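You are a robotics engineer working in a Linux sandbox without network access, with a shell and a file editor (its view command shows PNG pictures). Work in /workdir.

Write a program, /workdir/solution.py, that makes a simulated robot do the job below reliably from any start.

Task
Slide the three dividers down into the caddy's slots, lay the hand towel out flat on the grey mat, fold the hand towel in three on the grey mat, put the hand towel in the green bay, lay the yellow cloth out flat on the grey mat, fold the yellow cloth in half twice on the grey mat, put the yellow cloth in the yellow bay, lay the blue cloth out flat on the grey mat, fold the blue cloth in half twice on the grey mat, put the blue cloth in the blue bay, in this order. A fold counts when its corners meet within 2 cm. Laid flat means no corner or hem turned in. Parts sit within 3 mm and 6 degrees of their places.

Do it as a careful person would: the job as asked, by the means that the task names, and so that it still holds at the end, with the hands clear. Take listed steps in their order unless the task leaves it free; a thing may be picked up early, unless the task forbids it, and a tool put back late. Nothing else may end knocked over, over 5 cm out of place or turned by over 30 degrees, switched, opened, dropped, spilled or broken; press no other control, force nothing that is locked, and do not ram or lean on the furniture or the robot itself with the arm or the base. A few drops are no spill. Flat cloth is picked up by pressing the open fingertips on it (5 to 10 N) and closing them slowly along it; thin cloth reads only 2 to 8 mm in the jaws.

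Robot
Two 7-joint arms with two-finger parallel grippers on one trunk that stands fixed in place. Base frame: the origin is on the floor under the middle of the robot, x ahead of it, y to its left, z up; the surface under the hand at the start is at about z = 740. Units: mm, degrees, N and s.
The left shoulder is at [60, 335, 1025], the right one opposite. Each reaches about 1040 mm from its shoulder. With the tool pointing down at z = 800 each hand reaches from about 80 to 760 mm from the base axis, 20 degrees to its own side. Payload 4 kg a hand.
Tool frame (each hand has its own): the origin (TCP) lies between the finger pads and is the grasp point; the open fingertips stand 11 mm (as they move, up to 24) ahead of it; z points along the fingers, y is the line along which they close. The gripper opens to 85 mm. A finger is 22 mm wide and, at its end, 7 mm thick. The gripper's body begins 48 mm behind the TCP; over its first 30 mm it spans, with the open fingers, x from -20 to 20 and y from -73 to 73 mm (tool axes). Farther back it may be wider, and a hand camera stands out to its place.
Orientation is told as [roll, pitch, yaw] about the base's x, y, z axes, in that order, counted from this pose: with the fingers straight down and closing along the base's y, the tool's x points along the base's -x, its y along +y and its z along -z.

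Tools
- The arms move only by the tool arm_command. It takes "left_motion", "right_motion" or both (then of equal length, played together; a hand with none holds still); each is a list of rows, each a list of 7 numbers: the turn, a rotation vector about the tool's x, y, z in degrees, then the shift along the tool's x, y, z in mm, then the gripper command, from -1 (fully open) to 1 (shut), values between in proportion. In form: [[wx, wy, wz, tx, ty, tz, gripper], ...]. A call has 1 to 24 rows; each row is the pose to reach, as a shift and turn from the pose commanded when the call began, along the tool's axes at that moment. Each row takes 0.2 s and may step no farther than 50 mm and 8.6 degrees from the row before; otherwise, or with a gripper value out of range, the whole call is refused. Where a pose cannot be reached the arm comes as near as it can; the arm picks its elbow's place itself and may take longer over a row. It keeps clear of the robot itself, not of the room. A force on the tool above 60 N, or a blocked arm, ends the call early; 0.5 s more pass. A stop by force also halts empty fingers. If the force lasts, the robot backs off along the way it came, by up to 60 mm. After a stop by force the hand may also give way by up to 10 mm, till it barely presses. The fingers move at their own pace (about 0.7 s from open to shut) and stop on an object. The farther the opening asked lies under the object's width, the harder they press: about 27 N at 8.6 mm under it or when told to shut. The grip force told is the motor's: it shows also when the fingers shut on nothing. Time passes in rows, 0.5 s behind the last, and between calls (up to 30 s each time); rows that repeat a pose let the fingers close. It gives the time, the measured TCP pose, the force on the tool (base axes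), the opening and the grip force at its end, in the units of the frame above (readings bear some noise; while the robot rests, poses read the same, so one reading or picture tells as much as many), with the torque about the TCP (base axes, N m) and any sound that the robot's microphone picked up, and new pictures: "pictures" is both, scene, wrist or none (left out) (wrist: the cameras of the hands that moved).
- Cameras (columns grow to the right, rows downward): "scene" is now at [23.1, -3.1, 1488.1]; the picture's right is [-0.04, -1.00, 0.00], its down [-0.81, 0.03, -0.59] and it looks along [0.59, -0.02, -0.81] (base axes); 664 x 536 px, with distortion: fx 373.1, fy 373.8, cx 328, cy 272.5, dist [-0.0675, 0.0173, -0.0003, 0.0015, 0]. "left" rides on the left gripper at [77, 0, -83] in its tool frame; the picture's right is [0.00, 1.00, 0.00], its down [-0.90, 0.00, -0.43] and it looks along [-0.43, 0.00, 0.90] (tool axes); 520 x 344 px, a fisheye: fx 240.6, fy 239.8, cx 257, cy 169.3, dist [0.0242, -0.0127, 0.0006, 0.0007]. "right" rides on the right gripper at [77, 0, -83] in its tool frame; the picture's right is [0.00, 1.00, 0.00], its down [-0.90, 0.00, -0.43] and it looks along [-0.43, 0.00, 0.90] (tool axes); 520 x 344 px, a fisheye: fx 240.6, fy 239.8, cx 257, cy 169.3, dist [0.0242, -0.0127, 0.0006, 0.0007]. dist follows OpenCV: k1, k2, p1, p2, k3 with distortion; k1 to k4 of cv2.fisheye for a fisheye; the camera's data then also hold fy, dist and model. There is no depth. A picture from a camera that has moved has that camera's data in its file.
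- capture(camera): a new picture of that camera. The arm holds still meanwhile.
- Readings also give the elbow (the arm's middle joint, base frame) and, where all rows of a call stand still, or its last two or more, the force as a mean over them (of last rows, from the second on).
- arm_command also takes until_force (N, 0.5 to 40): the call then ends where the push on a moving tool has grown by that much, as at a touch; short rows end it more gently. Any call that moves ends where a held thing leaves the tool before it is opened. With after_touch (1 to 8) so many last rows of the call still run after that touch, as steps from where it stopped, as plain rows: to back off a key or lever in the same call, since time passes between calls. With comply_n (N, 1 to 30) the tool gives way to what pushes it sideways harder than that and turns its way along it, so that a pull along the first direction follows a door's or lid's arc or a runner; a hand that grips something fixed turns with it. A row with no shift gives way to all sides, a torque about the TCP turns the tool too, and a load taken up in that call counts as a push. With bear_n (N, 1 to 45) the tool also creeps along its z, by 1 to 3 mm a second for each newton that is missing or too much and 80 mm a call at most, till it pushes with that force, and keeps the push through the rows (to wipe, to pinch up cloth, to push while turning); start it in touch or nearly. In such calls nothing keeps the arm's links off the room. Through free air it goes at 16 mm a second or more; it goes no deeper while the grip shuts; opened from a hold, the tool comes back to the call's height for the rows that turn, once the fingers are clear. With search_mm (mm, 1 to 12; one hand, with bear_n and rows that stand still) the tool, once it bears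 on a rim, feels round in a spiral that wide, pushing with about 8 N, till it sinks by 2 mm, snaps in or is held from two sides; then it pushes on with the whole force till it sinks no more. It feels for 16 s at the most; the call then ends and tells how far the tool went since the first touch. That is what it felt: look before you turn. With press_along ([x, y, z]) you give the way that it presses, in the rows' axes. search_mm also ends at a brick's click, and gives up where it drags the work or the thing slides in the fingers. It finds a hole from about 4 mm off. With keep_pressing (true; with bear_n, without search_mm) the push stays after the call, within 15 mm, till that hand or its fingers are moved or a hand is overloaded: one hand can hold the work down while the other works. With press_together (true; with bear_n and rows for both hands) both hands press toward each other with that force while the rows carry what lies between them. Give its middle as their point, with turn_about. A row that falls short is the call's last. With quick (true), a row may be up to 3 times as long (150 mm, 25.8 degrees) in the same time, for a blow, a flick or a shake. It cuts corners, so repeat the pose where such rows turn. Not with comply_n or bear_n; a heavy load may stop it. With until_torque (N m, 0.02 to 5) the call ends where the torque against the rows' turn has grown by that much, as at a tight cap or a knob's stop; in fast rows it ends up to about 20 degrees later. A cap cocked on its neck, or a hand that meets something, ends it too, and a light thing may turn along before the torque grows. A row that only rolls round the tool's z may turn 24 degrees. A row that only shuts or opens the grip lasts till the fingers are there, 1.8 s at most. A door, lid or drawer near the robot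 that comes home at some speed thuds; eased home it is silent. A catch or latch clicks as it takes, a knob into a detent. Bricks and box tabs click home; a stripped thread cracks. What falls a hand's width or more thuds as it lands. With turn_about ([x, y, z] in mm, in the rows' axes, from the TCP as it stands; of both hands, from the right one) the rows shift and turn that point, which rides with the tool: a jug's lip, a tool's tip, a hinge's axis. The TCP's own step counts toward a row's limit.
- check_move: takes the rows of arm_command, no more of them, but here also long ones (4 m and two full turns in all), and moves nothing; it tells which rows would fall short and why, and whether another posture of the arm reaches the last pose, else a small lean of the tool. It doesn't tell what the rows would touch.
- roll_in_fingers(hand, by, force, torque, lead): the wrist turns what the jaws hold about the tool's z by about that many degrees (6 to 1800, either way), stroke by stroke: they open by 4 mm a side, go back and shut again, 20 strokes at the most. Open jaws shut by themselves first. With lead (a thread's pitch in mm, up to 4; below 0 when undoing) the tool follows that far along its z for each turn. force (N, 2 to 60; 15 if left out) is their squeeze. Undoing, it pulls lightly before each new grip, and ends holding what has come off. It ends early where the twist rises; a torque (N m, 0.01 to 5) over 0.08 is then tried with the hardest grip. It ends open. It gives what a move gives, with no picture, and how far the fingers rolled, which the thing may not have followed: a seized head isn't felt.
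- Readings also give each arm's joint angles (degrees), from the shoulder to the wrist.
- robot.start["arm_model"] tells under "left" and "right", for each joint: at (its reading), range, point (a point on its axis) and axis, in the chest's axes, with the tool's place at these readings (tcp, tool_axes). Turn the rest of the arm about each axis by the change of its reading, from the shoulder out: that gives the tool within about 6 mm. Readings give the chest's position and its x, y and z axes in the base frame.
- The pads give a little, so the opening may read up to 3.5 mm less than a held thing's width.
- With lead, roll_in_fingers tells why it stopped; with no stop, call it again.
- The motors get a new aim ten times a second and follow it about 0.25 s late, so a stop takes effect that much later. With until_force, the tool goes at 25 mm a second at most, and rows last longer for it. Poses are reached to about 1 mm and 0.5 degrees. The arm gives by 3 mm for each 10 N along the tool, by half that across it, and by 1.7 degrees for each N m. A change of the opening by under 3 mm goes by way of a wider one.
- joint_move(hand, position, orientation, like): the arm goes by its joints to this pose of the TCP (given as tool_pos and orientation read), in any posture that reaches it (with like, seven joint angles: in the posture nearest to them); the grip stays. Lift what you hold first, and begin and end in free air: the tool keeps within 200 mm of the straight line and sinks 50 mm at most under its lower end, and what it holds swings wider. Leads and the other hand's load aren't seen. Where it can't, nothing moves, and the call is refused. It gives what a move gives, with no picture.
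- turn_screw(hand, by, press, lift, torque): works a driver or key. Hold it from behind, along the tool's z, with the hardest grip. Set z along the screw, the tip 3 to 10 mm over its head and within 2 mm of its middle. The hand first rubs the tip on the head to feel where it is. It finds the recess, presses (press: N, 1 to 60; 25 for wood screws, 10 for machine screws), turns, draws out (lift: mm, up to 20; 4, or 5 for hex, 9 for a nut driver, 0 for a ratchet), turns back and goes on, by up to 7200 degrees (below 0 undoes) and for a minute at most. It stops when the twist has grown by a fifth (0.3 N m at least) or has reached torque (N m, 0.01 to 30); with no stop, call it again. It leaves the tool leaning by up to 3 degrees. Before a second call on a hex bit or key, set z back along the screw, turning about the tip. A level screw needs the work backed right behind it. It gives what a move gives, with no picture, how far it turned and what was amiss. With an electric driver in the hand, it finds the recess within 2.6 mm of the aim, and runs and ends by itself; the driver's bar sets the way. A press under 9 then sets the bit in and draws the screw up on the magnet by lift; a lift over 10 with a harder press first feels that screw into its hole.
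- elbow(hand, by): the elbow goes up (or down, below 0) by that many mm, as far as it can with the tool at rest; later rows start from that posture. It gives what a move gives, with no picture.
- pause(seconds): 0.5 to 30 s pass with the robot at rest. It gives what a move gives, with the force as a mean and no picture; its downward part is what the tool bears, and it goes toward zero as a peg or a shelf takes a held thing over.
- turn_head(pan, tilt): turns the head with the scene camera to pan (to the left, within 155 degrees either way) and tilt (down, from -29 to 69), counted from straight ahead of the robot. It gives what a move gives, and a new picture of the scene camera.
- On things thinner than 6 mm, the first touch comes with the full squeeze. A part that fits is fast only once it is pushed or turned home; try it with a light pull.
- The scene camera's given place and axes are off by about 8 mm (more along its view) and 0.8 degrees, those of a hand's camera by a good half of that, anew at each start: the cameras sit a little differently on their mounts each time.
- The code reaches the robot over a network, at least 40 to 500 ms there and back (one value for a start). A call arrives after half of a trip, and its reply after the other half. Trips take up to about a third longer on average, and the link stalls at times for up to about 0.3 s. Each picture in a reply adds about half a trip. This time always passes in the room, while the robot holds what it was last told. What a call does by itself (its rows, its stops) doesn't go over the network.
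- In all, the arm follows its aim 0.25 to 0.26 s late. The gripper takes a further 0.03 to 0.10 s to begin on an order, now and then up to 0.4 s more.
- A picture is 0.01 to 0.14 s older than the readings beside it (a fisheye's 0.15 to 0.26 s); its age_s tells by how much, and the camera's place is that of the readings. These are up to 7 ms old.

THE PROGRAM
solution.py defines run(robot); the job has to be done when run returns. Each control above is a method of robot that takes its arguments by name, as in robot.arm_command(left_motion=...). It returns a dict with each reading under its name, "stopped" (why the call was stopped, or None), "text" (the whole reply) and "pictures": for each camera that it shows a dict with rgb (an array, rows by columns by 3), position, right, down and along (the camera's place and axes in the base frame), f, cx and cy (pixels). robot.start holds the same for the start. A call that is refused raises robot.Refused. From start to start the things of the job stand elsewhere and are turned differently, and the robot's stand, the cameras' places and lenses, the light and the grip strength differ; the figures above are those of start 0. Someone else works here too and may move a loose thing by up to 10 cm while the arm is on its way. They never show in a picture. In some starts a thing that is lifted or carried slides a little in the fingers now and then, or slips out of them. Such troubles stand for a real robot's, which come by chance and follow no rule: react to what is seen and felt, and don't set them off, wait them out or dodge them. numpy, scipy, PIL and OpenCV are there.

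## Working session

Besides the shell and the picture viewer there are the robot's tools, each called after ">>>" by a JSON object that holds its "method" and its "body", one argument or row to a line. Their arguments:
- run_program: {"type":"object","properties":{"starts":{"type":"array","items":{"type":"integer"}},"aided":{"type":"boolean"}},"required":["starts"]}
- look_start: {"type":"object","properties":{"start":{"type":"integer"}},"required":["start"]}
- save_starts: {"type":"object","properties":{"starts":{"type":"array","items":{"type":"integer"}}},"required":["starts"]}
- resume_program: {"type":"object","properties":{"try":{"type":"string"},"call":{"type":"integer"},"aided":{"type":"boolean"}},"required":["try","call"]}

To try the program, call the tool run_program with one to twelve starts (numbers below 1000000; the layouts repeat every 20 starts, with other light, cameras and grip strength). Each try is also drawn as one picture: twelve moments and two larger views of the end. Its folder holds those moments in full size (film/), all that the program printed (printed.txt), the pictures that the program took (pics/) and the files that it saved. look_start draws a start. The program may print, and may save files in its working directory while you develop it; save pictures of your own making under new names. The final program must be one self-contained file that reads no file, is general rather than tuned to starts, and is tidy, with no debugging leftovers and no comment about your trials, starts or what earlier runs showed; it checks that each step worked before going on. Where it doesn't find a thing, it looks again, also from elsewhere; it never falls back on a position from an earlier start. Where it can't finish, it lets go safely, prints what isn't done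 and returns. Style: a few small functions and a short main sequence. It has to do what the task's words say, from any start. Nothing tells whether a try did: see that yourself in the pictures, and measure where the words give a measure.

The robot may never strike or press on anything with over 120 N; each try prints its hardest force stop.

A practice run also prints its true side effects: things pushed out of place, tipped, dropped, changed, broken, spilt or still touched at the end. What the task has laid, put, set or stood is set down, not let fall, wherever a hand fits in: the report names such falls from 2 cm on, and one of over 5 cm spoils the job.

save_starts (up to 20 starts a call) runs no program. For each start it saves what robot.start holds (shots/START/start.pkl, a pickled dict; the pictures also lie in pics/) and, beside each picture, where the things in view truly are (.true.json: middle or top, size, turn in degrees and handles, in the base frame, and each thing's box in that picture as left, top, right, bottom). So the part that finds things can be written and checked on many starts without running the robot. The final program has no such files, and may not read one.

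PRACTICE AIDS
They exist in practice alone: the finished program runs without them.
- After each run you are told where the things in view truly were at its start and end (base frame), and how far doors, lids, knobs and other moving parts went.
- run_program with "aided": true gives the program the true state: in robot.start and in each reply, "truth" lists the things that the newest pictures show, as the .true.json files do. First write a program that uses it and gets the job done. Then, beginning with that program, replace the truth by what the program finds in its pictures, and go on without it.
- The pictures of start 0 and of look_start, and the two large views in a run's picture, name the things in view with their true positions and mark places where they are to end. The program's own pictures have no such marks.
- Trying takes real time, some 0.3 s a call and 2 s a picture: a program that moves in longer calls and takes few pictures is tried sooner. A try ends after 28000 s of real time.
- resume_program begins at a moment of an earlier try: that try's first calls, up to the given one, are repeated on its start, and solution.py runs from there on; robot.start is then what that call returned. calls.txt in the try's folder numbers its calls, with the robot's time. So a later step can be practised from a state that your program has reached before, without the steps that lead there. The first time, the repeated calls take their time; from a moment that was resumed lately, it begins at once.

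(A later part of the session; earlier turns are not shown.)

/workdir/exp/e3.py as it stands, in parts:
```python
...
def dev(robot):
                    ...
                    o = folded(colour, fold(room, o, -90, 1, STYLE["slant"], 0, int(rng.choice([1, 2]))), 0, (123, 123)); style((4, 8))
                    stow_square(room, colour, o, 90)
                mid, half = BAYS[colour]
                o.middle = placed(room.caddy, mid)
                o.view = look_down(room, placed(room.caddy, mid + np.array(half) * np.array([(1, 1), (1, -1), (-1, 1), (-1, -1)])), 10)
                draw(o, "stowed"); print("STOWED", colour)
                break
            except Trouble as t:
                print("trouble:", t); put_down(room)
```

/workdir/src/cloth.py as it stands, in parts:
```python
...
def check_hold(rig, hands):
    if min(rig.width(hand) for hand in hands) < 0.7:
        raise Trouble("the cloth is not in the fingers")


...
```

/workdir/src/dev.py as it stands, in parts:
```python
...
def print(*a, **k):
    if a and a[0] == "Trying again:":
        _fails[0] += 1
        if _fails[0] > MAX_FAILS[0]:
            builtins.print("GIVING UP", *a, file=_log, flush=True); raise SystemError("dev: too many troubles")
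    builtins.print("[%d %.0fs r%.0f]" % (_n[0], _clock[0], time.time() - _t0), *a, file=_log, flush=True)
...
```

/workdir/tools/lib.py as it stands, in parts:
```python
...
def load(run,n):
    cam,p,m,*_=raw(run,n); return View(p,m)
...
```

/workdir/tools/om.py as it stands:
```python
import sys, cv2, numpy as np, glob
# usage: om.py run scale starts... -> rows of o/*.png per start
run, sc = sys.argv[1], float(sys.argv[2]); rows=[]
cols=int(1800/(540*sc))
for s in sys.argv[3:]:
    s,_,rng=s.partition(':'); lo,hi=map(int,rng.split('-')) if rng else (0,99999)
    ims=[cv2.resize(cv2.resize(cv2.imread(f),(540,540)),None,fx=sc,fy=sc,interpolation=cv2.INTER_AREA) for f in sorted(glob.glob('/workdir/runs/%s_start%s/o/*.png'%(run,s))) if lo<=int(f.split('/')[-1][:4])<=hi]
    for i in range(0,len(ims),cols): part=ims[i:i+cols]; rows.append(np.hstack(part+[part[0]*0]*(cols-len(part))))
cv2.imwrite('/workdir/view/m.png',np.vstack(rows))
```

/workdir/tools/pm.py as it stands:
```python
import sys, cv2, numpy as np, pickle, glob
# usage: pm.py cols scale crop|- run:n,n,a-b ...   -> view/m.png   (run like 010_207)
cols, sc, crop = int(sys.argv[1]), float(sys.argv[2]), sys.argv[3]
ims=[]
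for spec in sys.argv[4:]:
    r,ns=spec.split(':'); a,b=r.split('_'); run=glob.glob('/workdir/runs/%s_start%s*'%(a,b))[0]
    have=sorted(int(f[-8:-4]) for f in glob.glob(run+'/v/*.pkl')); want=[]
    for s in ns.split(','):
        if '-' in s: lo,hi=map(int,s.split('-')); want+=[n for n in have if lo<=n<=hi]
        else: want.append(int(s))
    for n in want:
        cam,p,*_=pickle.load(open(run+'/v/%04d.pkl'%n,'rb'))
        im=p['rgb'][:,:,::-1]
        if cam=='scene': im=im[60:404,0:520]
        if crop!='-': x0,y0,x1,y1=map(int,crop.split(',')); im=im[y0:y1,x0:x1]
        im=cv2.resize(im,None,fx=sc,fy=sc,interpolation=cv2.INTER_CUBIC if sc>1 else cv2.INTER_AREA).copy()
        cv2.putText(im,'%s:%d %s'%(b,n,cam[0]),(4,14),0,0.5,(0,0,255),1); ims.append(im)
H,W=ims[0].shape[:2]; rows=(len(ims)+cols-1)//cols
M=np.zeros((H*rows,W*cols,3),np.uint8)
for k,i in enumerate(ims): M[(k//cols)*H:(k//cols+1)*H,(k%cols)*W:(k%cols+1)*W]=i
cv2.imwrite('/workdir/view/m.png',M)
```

```bash
cd /workdir; sed -i 's/540/440/g' tools/om.py; python3 tools/om.py 014 0.5 111 202 205 208; for s in 106 111 119 201 202 203 204 205 206 207 208 209; do echo -n "$s: "; grep -E "trouble|STOWED|STOP|Error" runs/014_start$s/log.txt | sed -E 's/^\[([0-9]+) [^]]*\] /\1 /; s/stopped in row [0-9]+ //; s/; the commanded.*//; s/the cloth is not in the fingers/lost/; s/the held thing left the tool/left/; s/the force on the tool passed.*/60N/; s/trouble: //; s/ hand\)://' | tr '\n' ';' | cut -c1-700; echo; done
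```

```text
106: 56 the cloth lies awkwardly for folding;101 the cloth lies awkwardly for folding;156 the cloth lies awkwardly for folding;255 the cloth lies awkwardly for folding;301 the cloth lies awkwardly for folding;

111: 30 STOP (left left;30 lost;89 STOP (right left;89 lost;154 bad fold;224 STOP (right left;224 lost;261 bad fold;

119: 40 STOP (right left;42 lost;52 STOP (right left;52 lost;61 STOP (right left;63 lost;73 STOP (right left;73 lost;82 STOP (right left;134 STOP (left left;134 lost;146 lost;274 STOWED blue;301 STOP (right left;301 lost;312 STOP (right left;312 lost;

201: 99 STOP (left the arm was blocked (arm near the other arm);99 a hand was stopped with the cloth;102 STOP (right the arm was blocked (hand on the other arm);102 a hand was stopped on its way;103 STOP (right the arm was blocked (hand on the other arm);103 a hand was stopped on its way;273 STOP (left the arm was blocked (arm near the other arm);273 a hand was stopped with the cloth;276 STOP (left 60N;276 a hand was stopped on its way;277 STOP (right the arm was blocked (hand on the other arm);277 a hand was stopped on its way;278 STOP (left 60N;278 a hand was stopped on its way;

202: 40 STOP (left left;40 lost;110 STOP (left left;110 lost;269 STOP (right left;286 STOP (left left;286 lost;

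203: 112 STOP (left left;112 lost;122 STOP (right left;122 lost;300 bad fold;

204: 73 STOP (left the arm was blocked (arm near the other arm);73 a hand was stopped with the cloth;76 STOP (left 60N;76 a hand was stopped on its way;77 STOP (left 60N;77 a hand was stopped on its way;78 STOP (right the arm was blocked (hand on the other arm);78 a hand was stopped on its way;79 STOP (right the arm was blocked (hand on the other arm);79 a hand was stopped on its way;80 STOP (right the arm was blocked (hand on the other arm);80 a hand was stopped on its way;81 STOP (right the arm was blocked (hand on the other arm);81 a hand was stopped on its way;82 STOP (right the arm was blocked (hand on the other arm);82 a hand was stopped on its way;83 STOP (right the arm was blocked (hand o

205: 89 STOP (right left;92 STOP (left left;92 lost;213 bad fold;

206: 48 STOP (left left;48 lost;164 STOWED blue;258 STOP (right left;266 STOP (left left;266 lost;

207: 44 lost;46 STOP (left the arm was blocked (forearm on the other arm);55 lost;75 bad fold;83 STOP (left left;165 STOP (left the arm was blocked (arm near the other arm);165 a hand was stopped with the cloth;168 STOP (left 60N;168 a hand was stopped on its way;169 STOP (left 60N;169 a hand was stopped on its way;170 STOP (right the arm was blocked (hand on the other arm);170 a hand was stopped on its way;242 bad fold;335 STOWED green;

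208: 131 STOWED yellow;169 STOP (right left;169 lost;235 STOWED blue;288 the cloth lies awkwardly for folding;

209: 95 lost;175 STOP (left left;177 lost;207 STOP (left left;207 lost;304 STOP (right left;304 lost;
```

View /workdir/view/m.png

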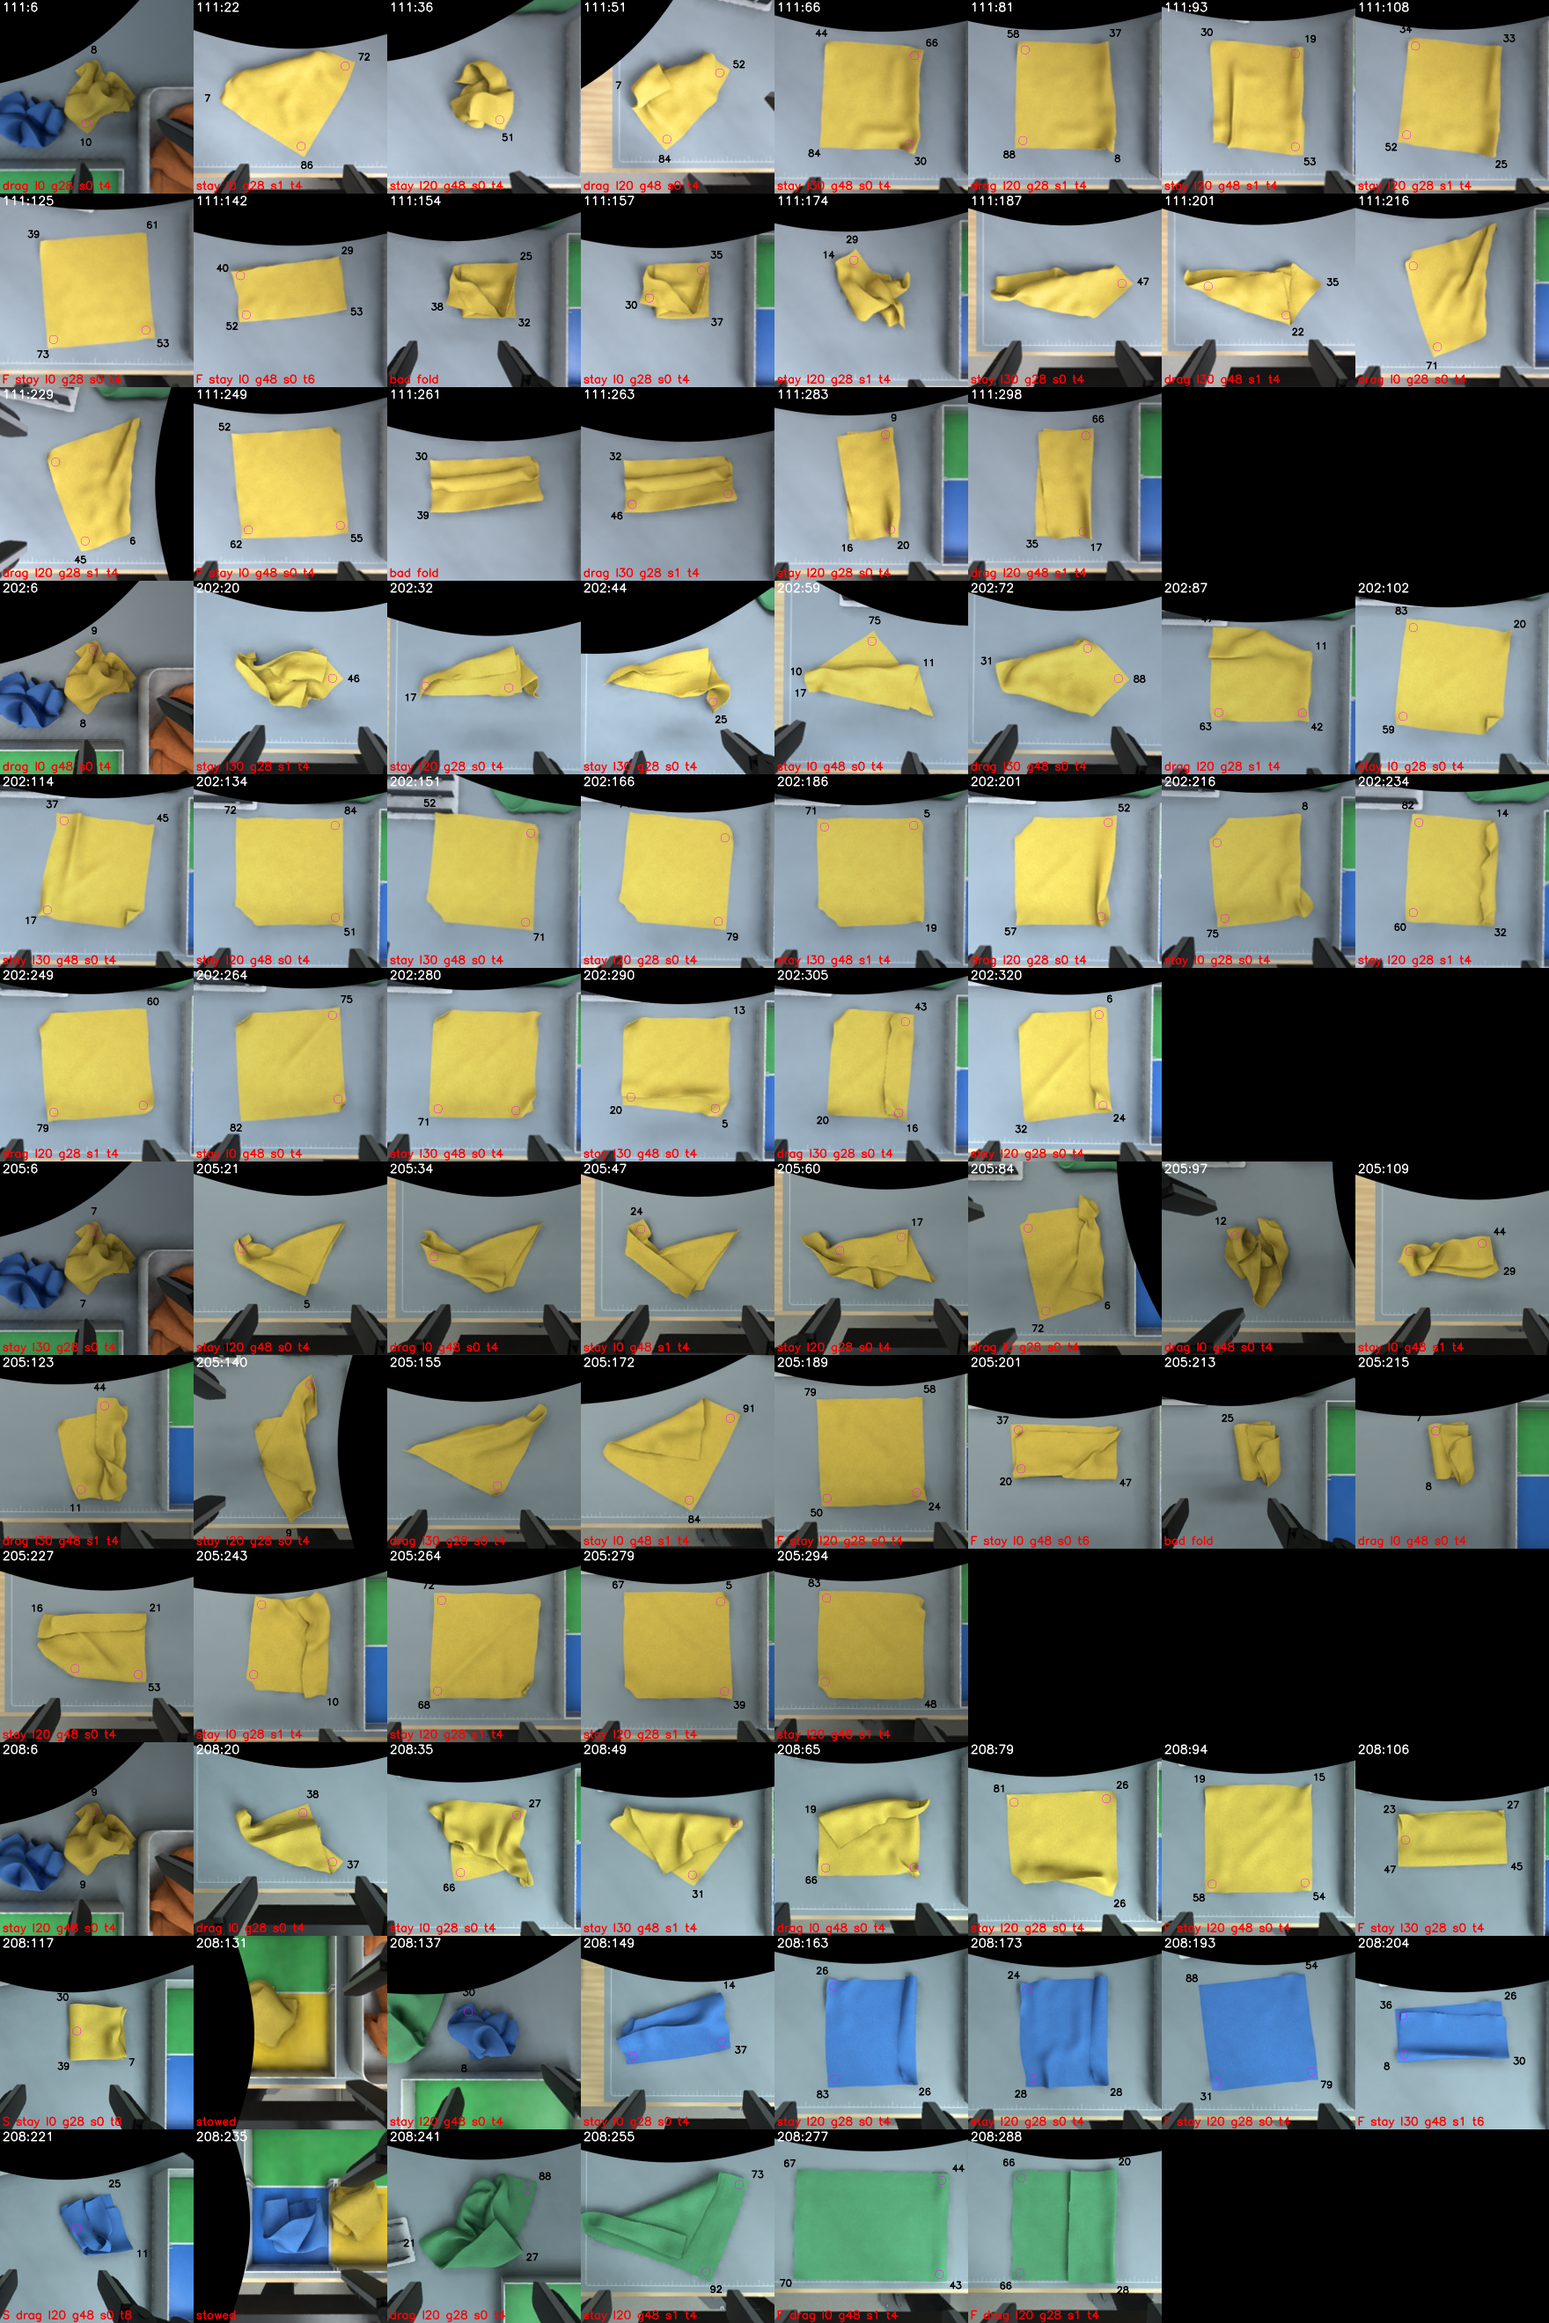

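```bash
cd /workdir; python3 tools/om.py 014 0.5 119 206 209 207 201
```

```text
(no output)
```

View /workdir/view/m.png

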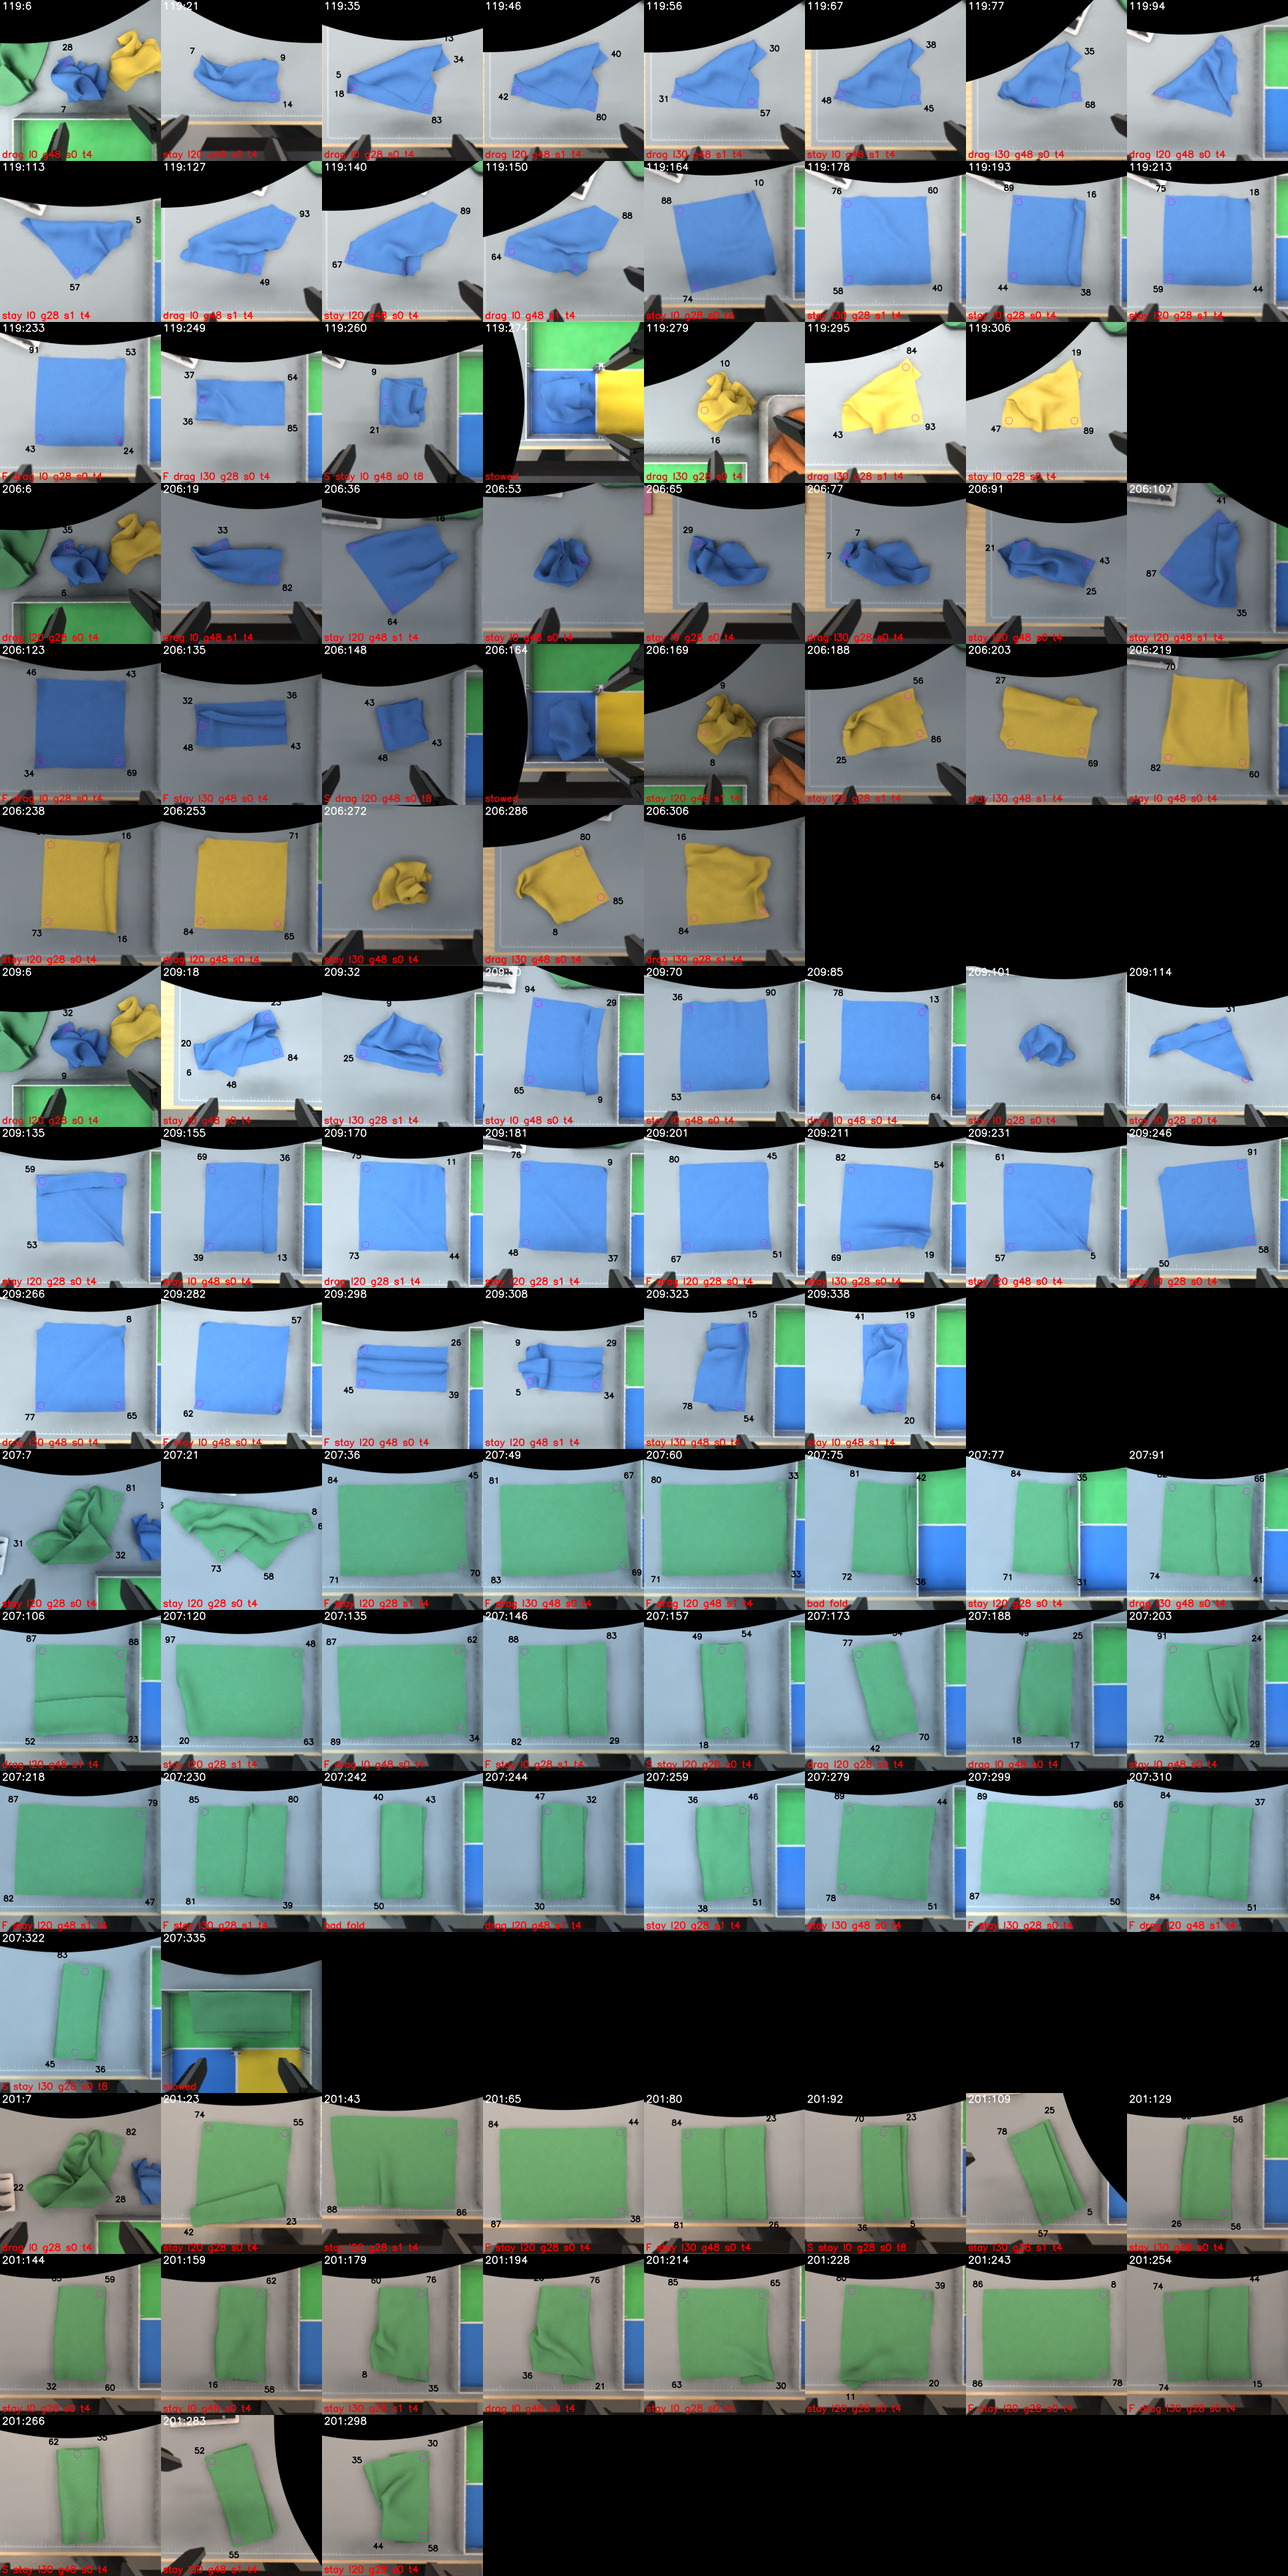

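```bash
cd /workdir; cat > tools/acts.py <<'E'
import sys,re
# usage: acts.py run start... -> one line per action: picture number, kind, pinches (hand, pitch, shut, lifted), taut
for s in sys.argv[2:]:
    line=''
    for l in open('/workdir/runs/%s_start%s/log.txt'%(sys.argv[1],s)):
        m=re.match(r'\[(\d+) [^]]*\] (\S+)(.*)',l)
        if not m: continue
        n,k,r=m.groups()
        if k in('PLAN','FOLD','STOW'): line+=' | %s%s'%(k[0],n)
        if k=='PINCH':
            t=re.search(r'tilt \[ *(\S+) +(\S+?) *\]',r); w=re.search(r'shut (\S+) lifted (\S+)',r)
            line+=' %s%s%d:%s'%(r[1],'' if 'True' in r else 'd',abs(float(t[2])),w[2])
    print(s,line)
E
python3 tools/acts.py 014 111 202 205 208 119 206 209; for s in 111 205 208 119 206 209; do python3 - <<E
import pickle,glob
out=[]
for f in sorted(glob.glob('/workdir/runs/014_start$s/v/*.pkl')):
    c,p,m,last,op=pickle.load(open(f,'rb'))
    if c!='scene' and op[c]<80: out.append('%d%s%d'%(int(f[-8:-4]),c[0],op[c]))
print($s,*out)
E
done
```

```text
111  | P6 rd0:3.2 | P22 r2:2.8 l0:1.2 | P36 l0:2.5 | P51 rd41:2.9 ld23:2.3 | P66 l0:2.4 r0:2.8 | P81 rd2:0.1 ld0:1.4 | P93 r0:2.5 l0:4.0 | P108 r12:1.9 l15:1.5 | F125 l18:2.5 r3:2.4 | F142 l0:2.3 r24:1.3 | P157 l1:2.2 r11:2.5 | P174 l0:2.2 | P187 l0:2.5 | P201 rd0:2.3 ld0:3.5 | P216 rd0:0.0 ld0:1.8 | P229 rd0:2.8 ld0:2.2 | F249 l11:2.6 r0:2.9 | P263 ld0:14.7 rd0:4.5 | P283 r0:13.4 l0:3.0 | P298 ld0:2.6 rd0:3.1
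202  | P6 rd8:3.5 | P20 l0:2.4 | P32 l0:0.0 r6:3.5 | P44 l0:2.2 | P59 l0:2.5 | P72 rd2:2.3 ld1:2.6 | P87 ld0:2.2 rd0:2.5 | P102 l15:0.0 r12:2.3 | P114 l13:2.2 r11:2.2 | P134 l0:2.9 r0:1.4 | P151 r0:1.5 l0:3.4 | P166 r0:2.7 l0:2.7 | P186 l0:2.4 r0:2.1 | P201 ld0:2.5 rd0:3.7 | P216 r0:2.4 l0:2.5 | P234 l0:2.1 r4:2.6 | P249 ld0:2.2 rd0:2.2 | P264 l0:10.4 r0:2.8 | P280 l0:0.0 r0:2.5 | P290 l0:4.9 r0:3.0 | P305 ld0:2.7 rd0:1.9 | P320 r0:3.0 l0:4.3
205  | P6 r8:4.0 | P21 l0:2.6 | P34 ld0:3.2 | P47 l0:2.2 | P60 r9:3.1 l0:4.7 | P84 rd0:2.5 ld0:0.7 | P97 ld0:3.8 | P109 r13:4.3 l0:3.8 | P123 ld0:2.7 rd0:9.8 | P140 l0:2.8 | P155 ld1:1.9 | P172 l1:1.5 r4:3.2 | F189 l11:2.1 r0:3.1 | F201 l0:1.5 r28:2.7 | P215 ld0:2.2 | P227 r1:3.2 l2:2.3 | P243 l0:3.8 r0:2.8 | P264 l0:2.6 r0:2.8 | P279 r0:2.5 l0:2.7 | P294 l0:2.3 r0:2.5
208  | P6 r8:4.4 | P20 ld6:2.3 rd3:5.9 | P35 l0:1.6 r0:3.2 | P49 r14:2.3 l3:2.6 | P65 ld0:3.0 rd0:3.8 | P79 l0:2.4 r0:1.7 | F94 l13:2.8 r0:2.5 | F106 l0:2.8 | S117 l0:2.6 | P137 l25:5.7 | P149 r0:1.8 l0:2.3 | P163 r1:0.0 l0:2.1 | P173 r0:2.3 l0:2.0 | F193 l14:2.5 r0:1.0 | F204 l10:2.0 r39:2.8 | S221 ld0:3.9 | P241 ld22:6.4 | P255 r3:6.3 l1:6.4 | F277 rd0:6.2 ld0:6.6 | F288
119  | P6 rd1:2.8 | P21 l0:2.8 | P35 rd0:0.0 ld0:1.3 | P46 rd0:0.5 ld0:2.1 | P56 rd0:0.0 ld0:1.7 | P67 l0:2.3 r0:0.1 | P77 rd9:2.1 ld10:3.0 | P94 ld0:2.6 rd0:3.5 | P113 l0:2.9 | P127 ld0:0.0 rd0:1.8 | P140 l0:0.5 r6:2.3 | P150 ld0:1.5 rd5:2.4 | P164 l0:1.5 r0:2.3 | P178 l0:1.9 r0:2.1 | P193 l0:2.1 r0:2.9 | P213 l0:2.8 r0:2.7 | F233 ld5:1.9 rd0:2.7 | F249 ld0:3.7 | S260 r0:4.5 | P279 rd0:3.3 | P295 rd0:0.1 ld0:2.9 | P306 r0:0.0 l0:2.9
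206  | P6 rd1:2.9 | P19 rd0:3.4 ld0:3.0 | P36 r0:2.5 l0:1.3 | P53 l0:4.0 | P65 l0:3.4 | P77 ld0:3.1 | P91 r3:1.7 l0:3.2 | P107 l2:1.7 r2:2.1 | F123 ld12:2.3 rd0:2.9 | F135 l0:3.1 | S148 ld0:2.4 | P169 r0:3.2 | P188 r4:2.0 l3:2.9 | P203 r0:2.9 l0:2.5 | P219 l0:2.0 r0:2.8 | P238 l0:2.4 r3:2.3 | P253 ld8:0.8 rd0:1.6 | P272 l0:3.5 | P286 rd1:2.4 ld1:2.7 | P306 ld0:2.2 rd0:2.2
209  | P6 ld25:4.5 | P18 r4:1.9 l3:3.8 | P32 l0:2.9 r0:2.2 | P50 l0:1.8 r0:2.8 | P70 r0:2.8 l0:2.3 | P85 rd0:1.3 ld0:1.8 | P101 l0:2.9 | P114 l0:6.2 r0:2.9 | P135 l0:3.0 r0:10.2 | P155 l0:2.5 r0:3.4 | P170 ld0:2.0 rd0:0.1 | P181 l0:1.9 r1:2.5 | F201 ld8:0.0 rd0:5.9 | P211 l0:2.8 r0:3.0 | P231 l0:1.7 r0:2.6 | P246 l0:1.8 r0:2.2 | P266 ld8:2.4 rd0:2.7 | F282 l3:2.6 r0:2.8 | F298 l0:1.6 r20:0.1 | P308 r0:3.4 l0:3.7 | P323 r0:15.4 l0:3.4 | P338 r0:3.1 l0:3.2
111 12r0 18r28 87r0 88l0 131l0 132r0 136l28 137r28 222r0 223l0 235r0 236l0 244l28 245r28 269l0 270r0 278l28 279r28
205 66r0 67l0 75l28 76r28 146l0 151l28 161l0 166l28 250l0 251r0 259l28 260r28
208 126l0 179r0 180l0 188l28 189r28 211l0 212r0 216l48 217r48 230l0 247l0 252l28
119 27l0 32l48 100l0 101r0 109l48 110r48 199l0 200r0 208l28 209r28 219l0 220r0 228l28 229r28 239l0 240r0 244l28 245r28 269r0
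206 42r0 43l0 83l0 88l28 141l0 145l48 154l0 158l0 161l48 175r0 181r48 225l0 226r0 234l48 235r48 260l0 261r0 292r0 293l0 301l48 302r48
209 56l0 57r0 65l48 66r48 91r0 92l0 120l0 121r0 129l28 130r28 141l0 142r0 150l28 151r28 187l0 188r0 196l28 197r28 217l0 218r0 226l28 227r28 252l0 253r0 261l28 262r28 288l0 289r0 293l48 294r48 344r0 345l0 353l48 354r48
```

```bash
cd /workdir; python3 tools/pm.py 8 1.25 170,120,350,290 014_111:131,132,136,137,235,236,244,245 014_119:199,200,208,209,219,220,228,229,239,240,244,245 014_209:288,289,293,294,56,57,65,66,187,188,196,197,217,218,226,227,252,253,261,262 014_208:179,180,188,189,211,212,216,217 014_206:225,226,234,235,141,145,154,161
```

```text
(no output)
```

View /workdir/view/m.png

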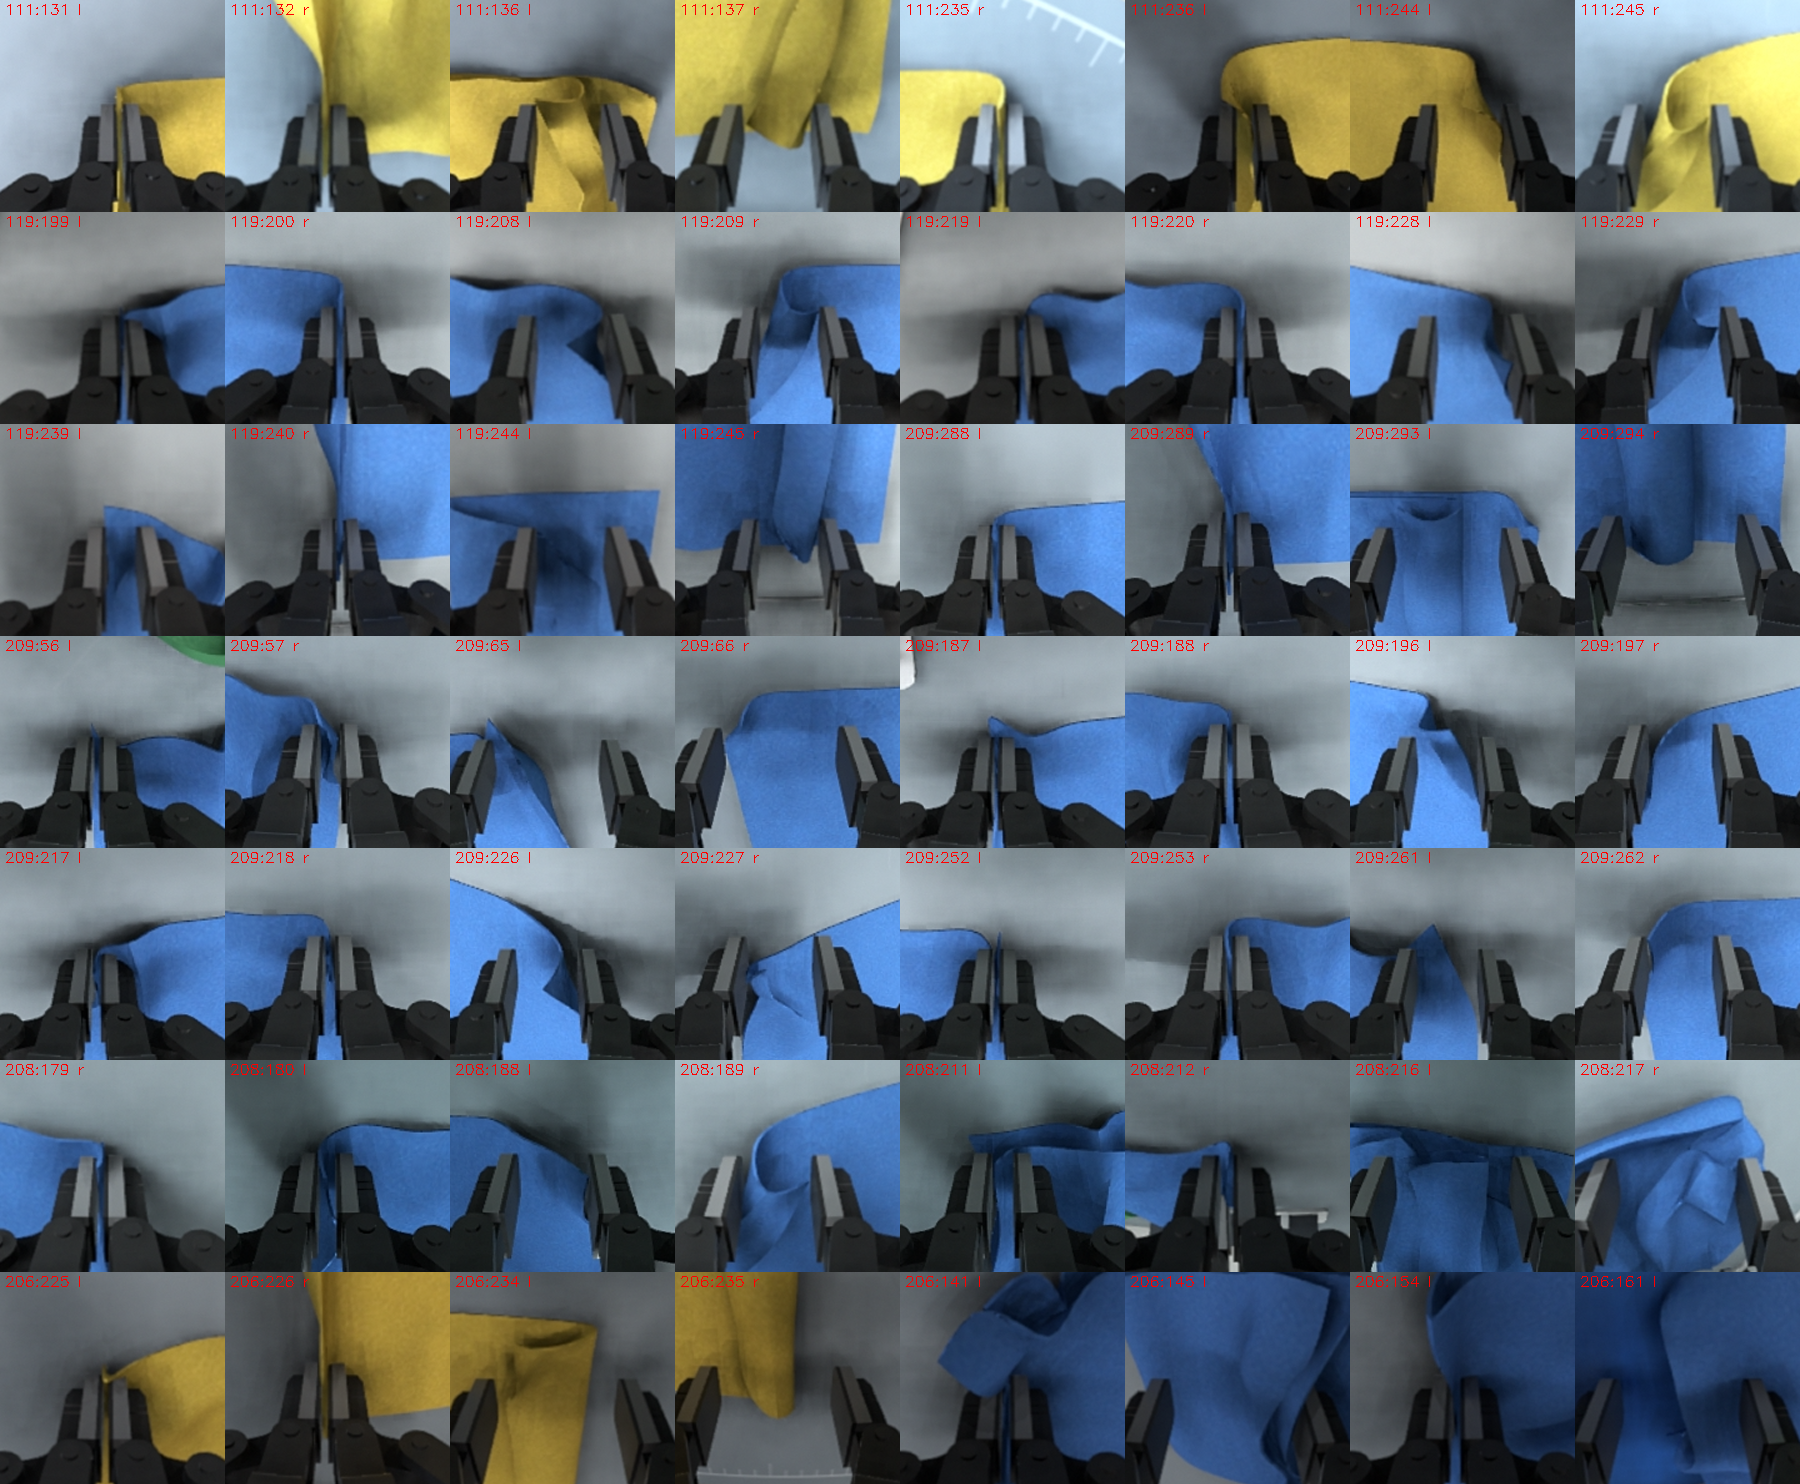

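```bash
cd /workdir && ls && wc -l src/*.py
```

```text
__pycache__
build.sh
exp
old
pics
runs
shots
solution.py
src
start0
tools
view
  138 src/base.py
  207 src/caddy.py
  313 src/cloth.py
   71 src/dev.py
  290 src/dividers.py
  128 src/rig.py
  143 src/sight.py
  128 src/vision.py
 1418 total
```

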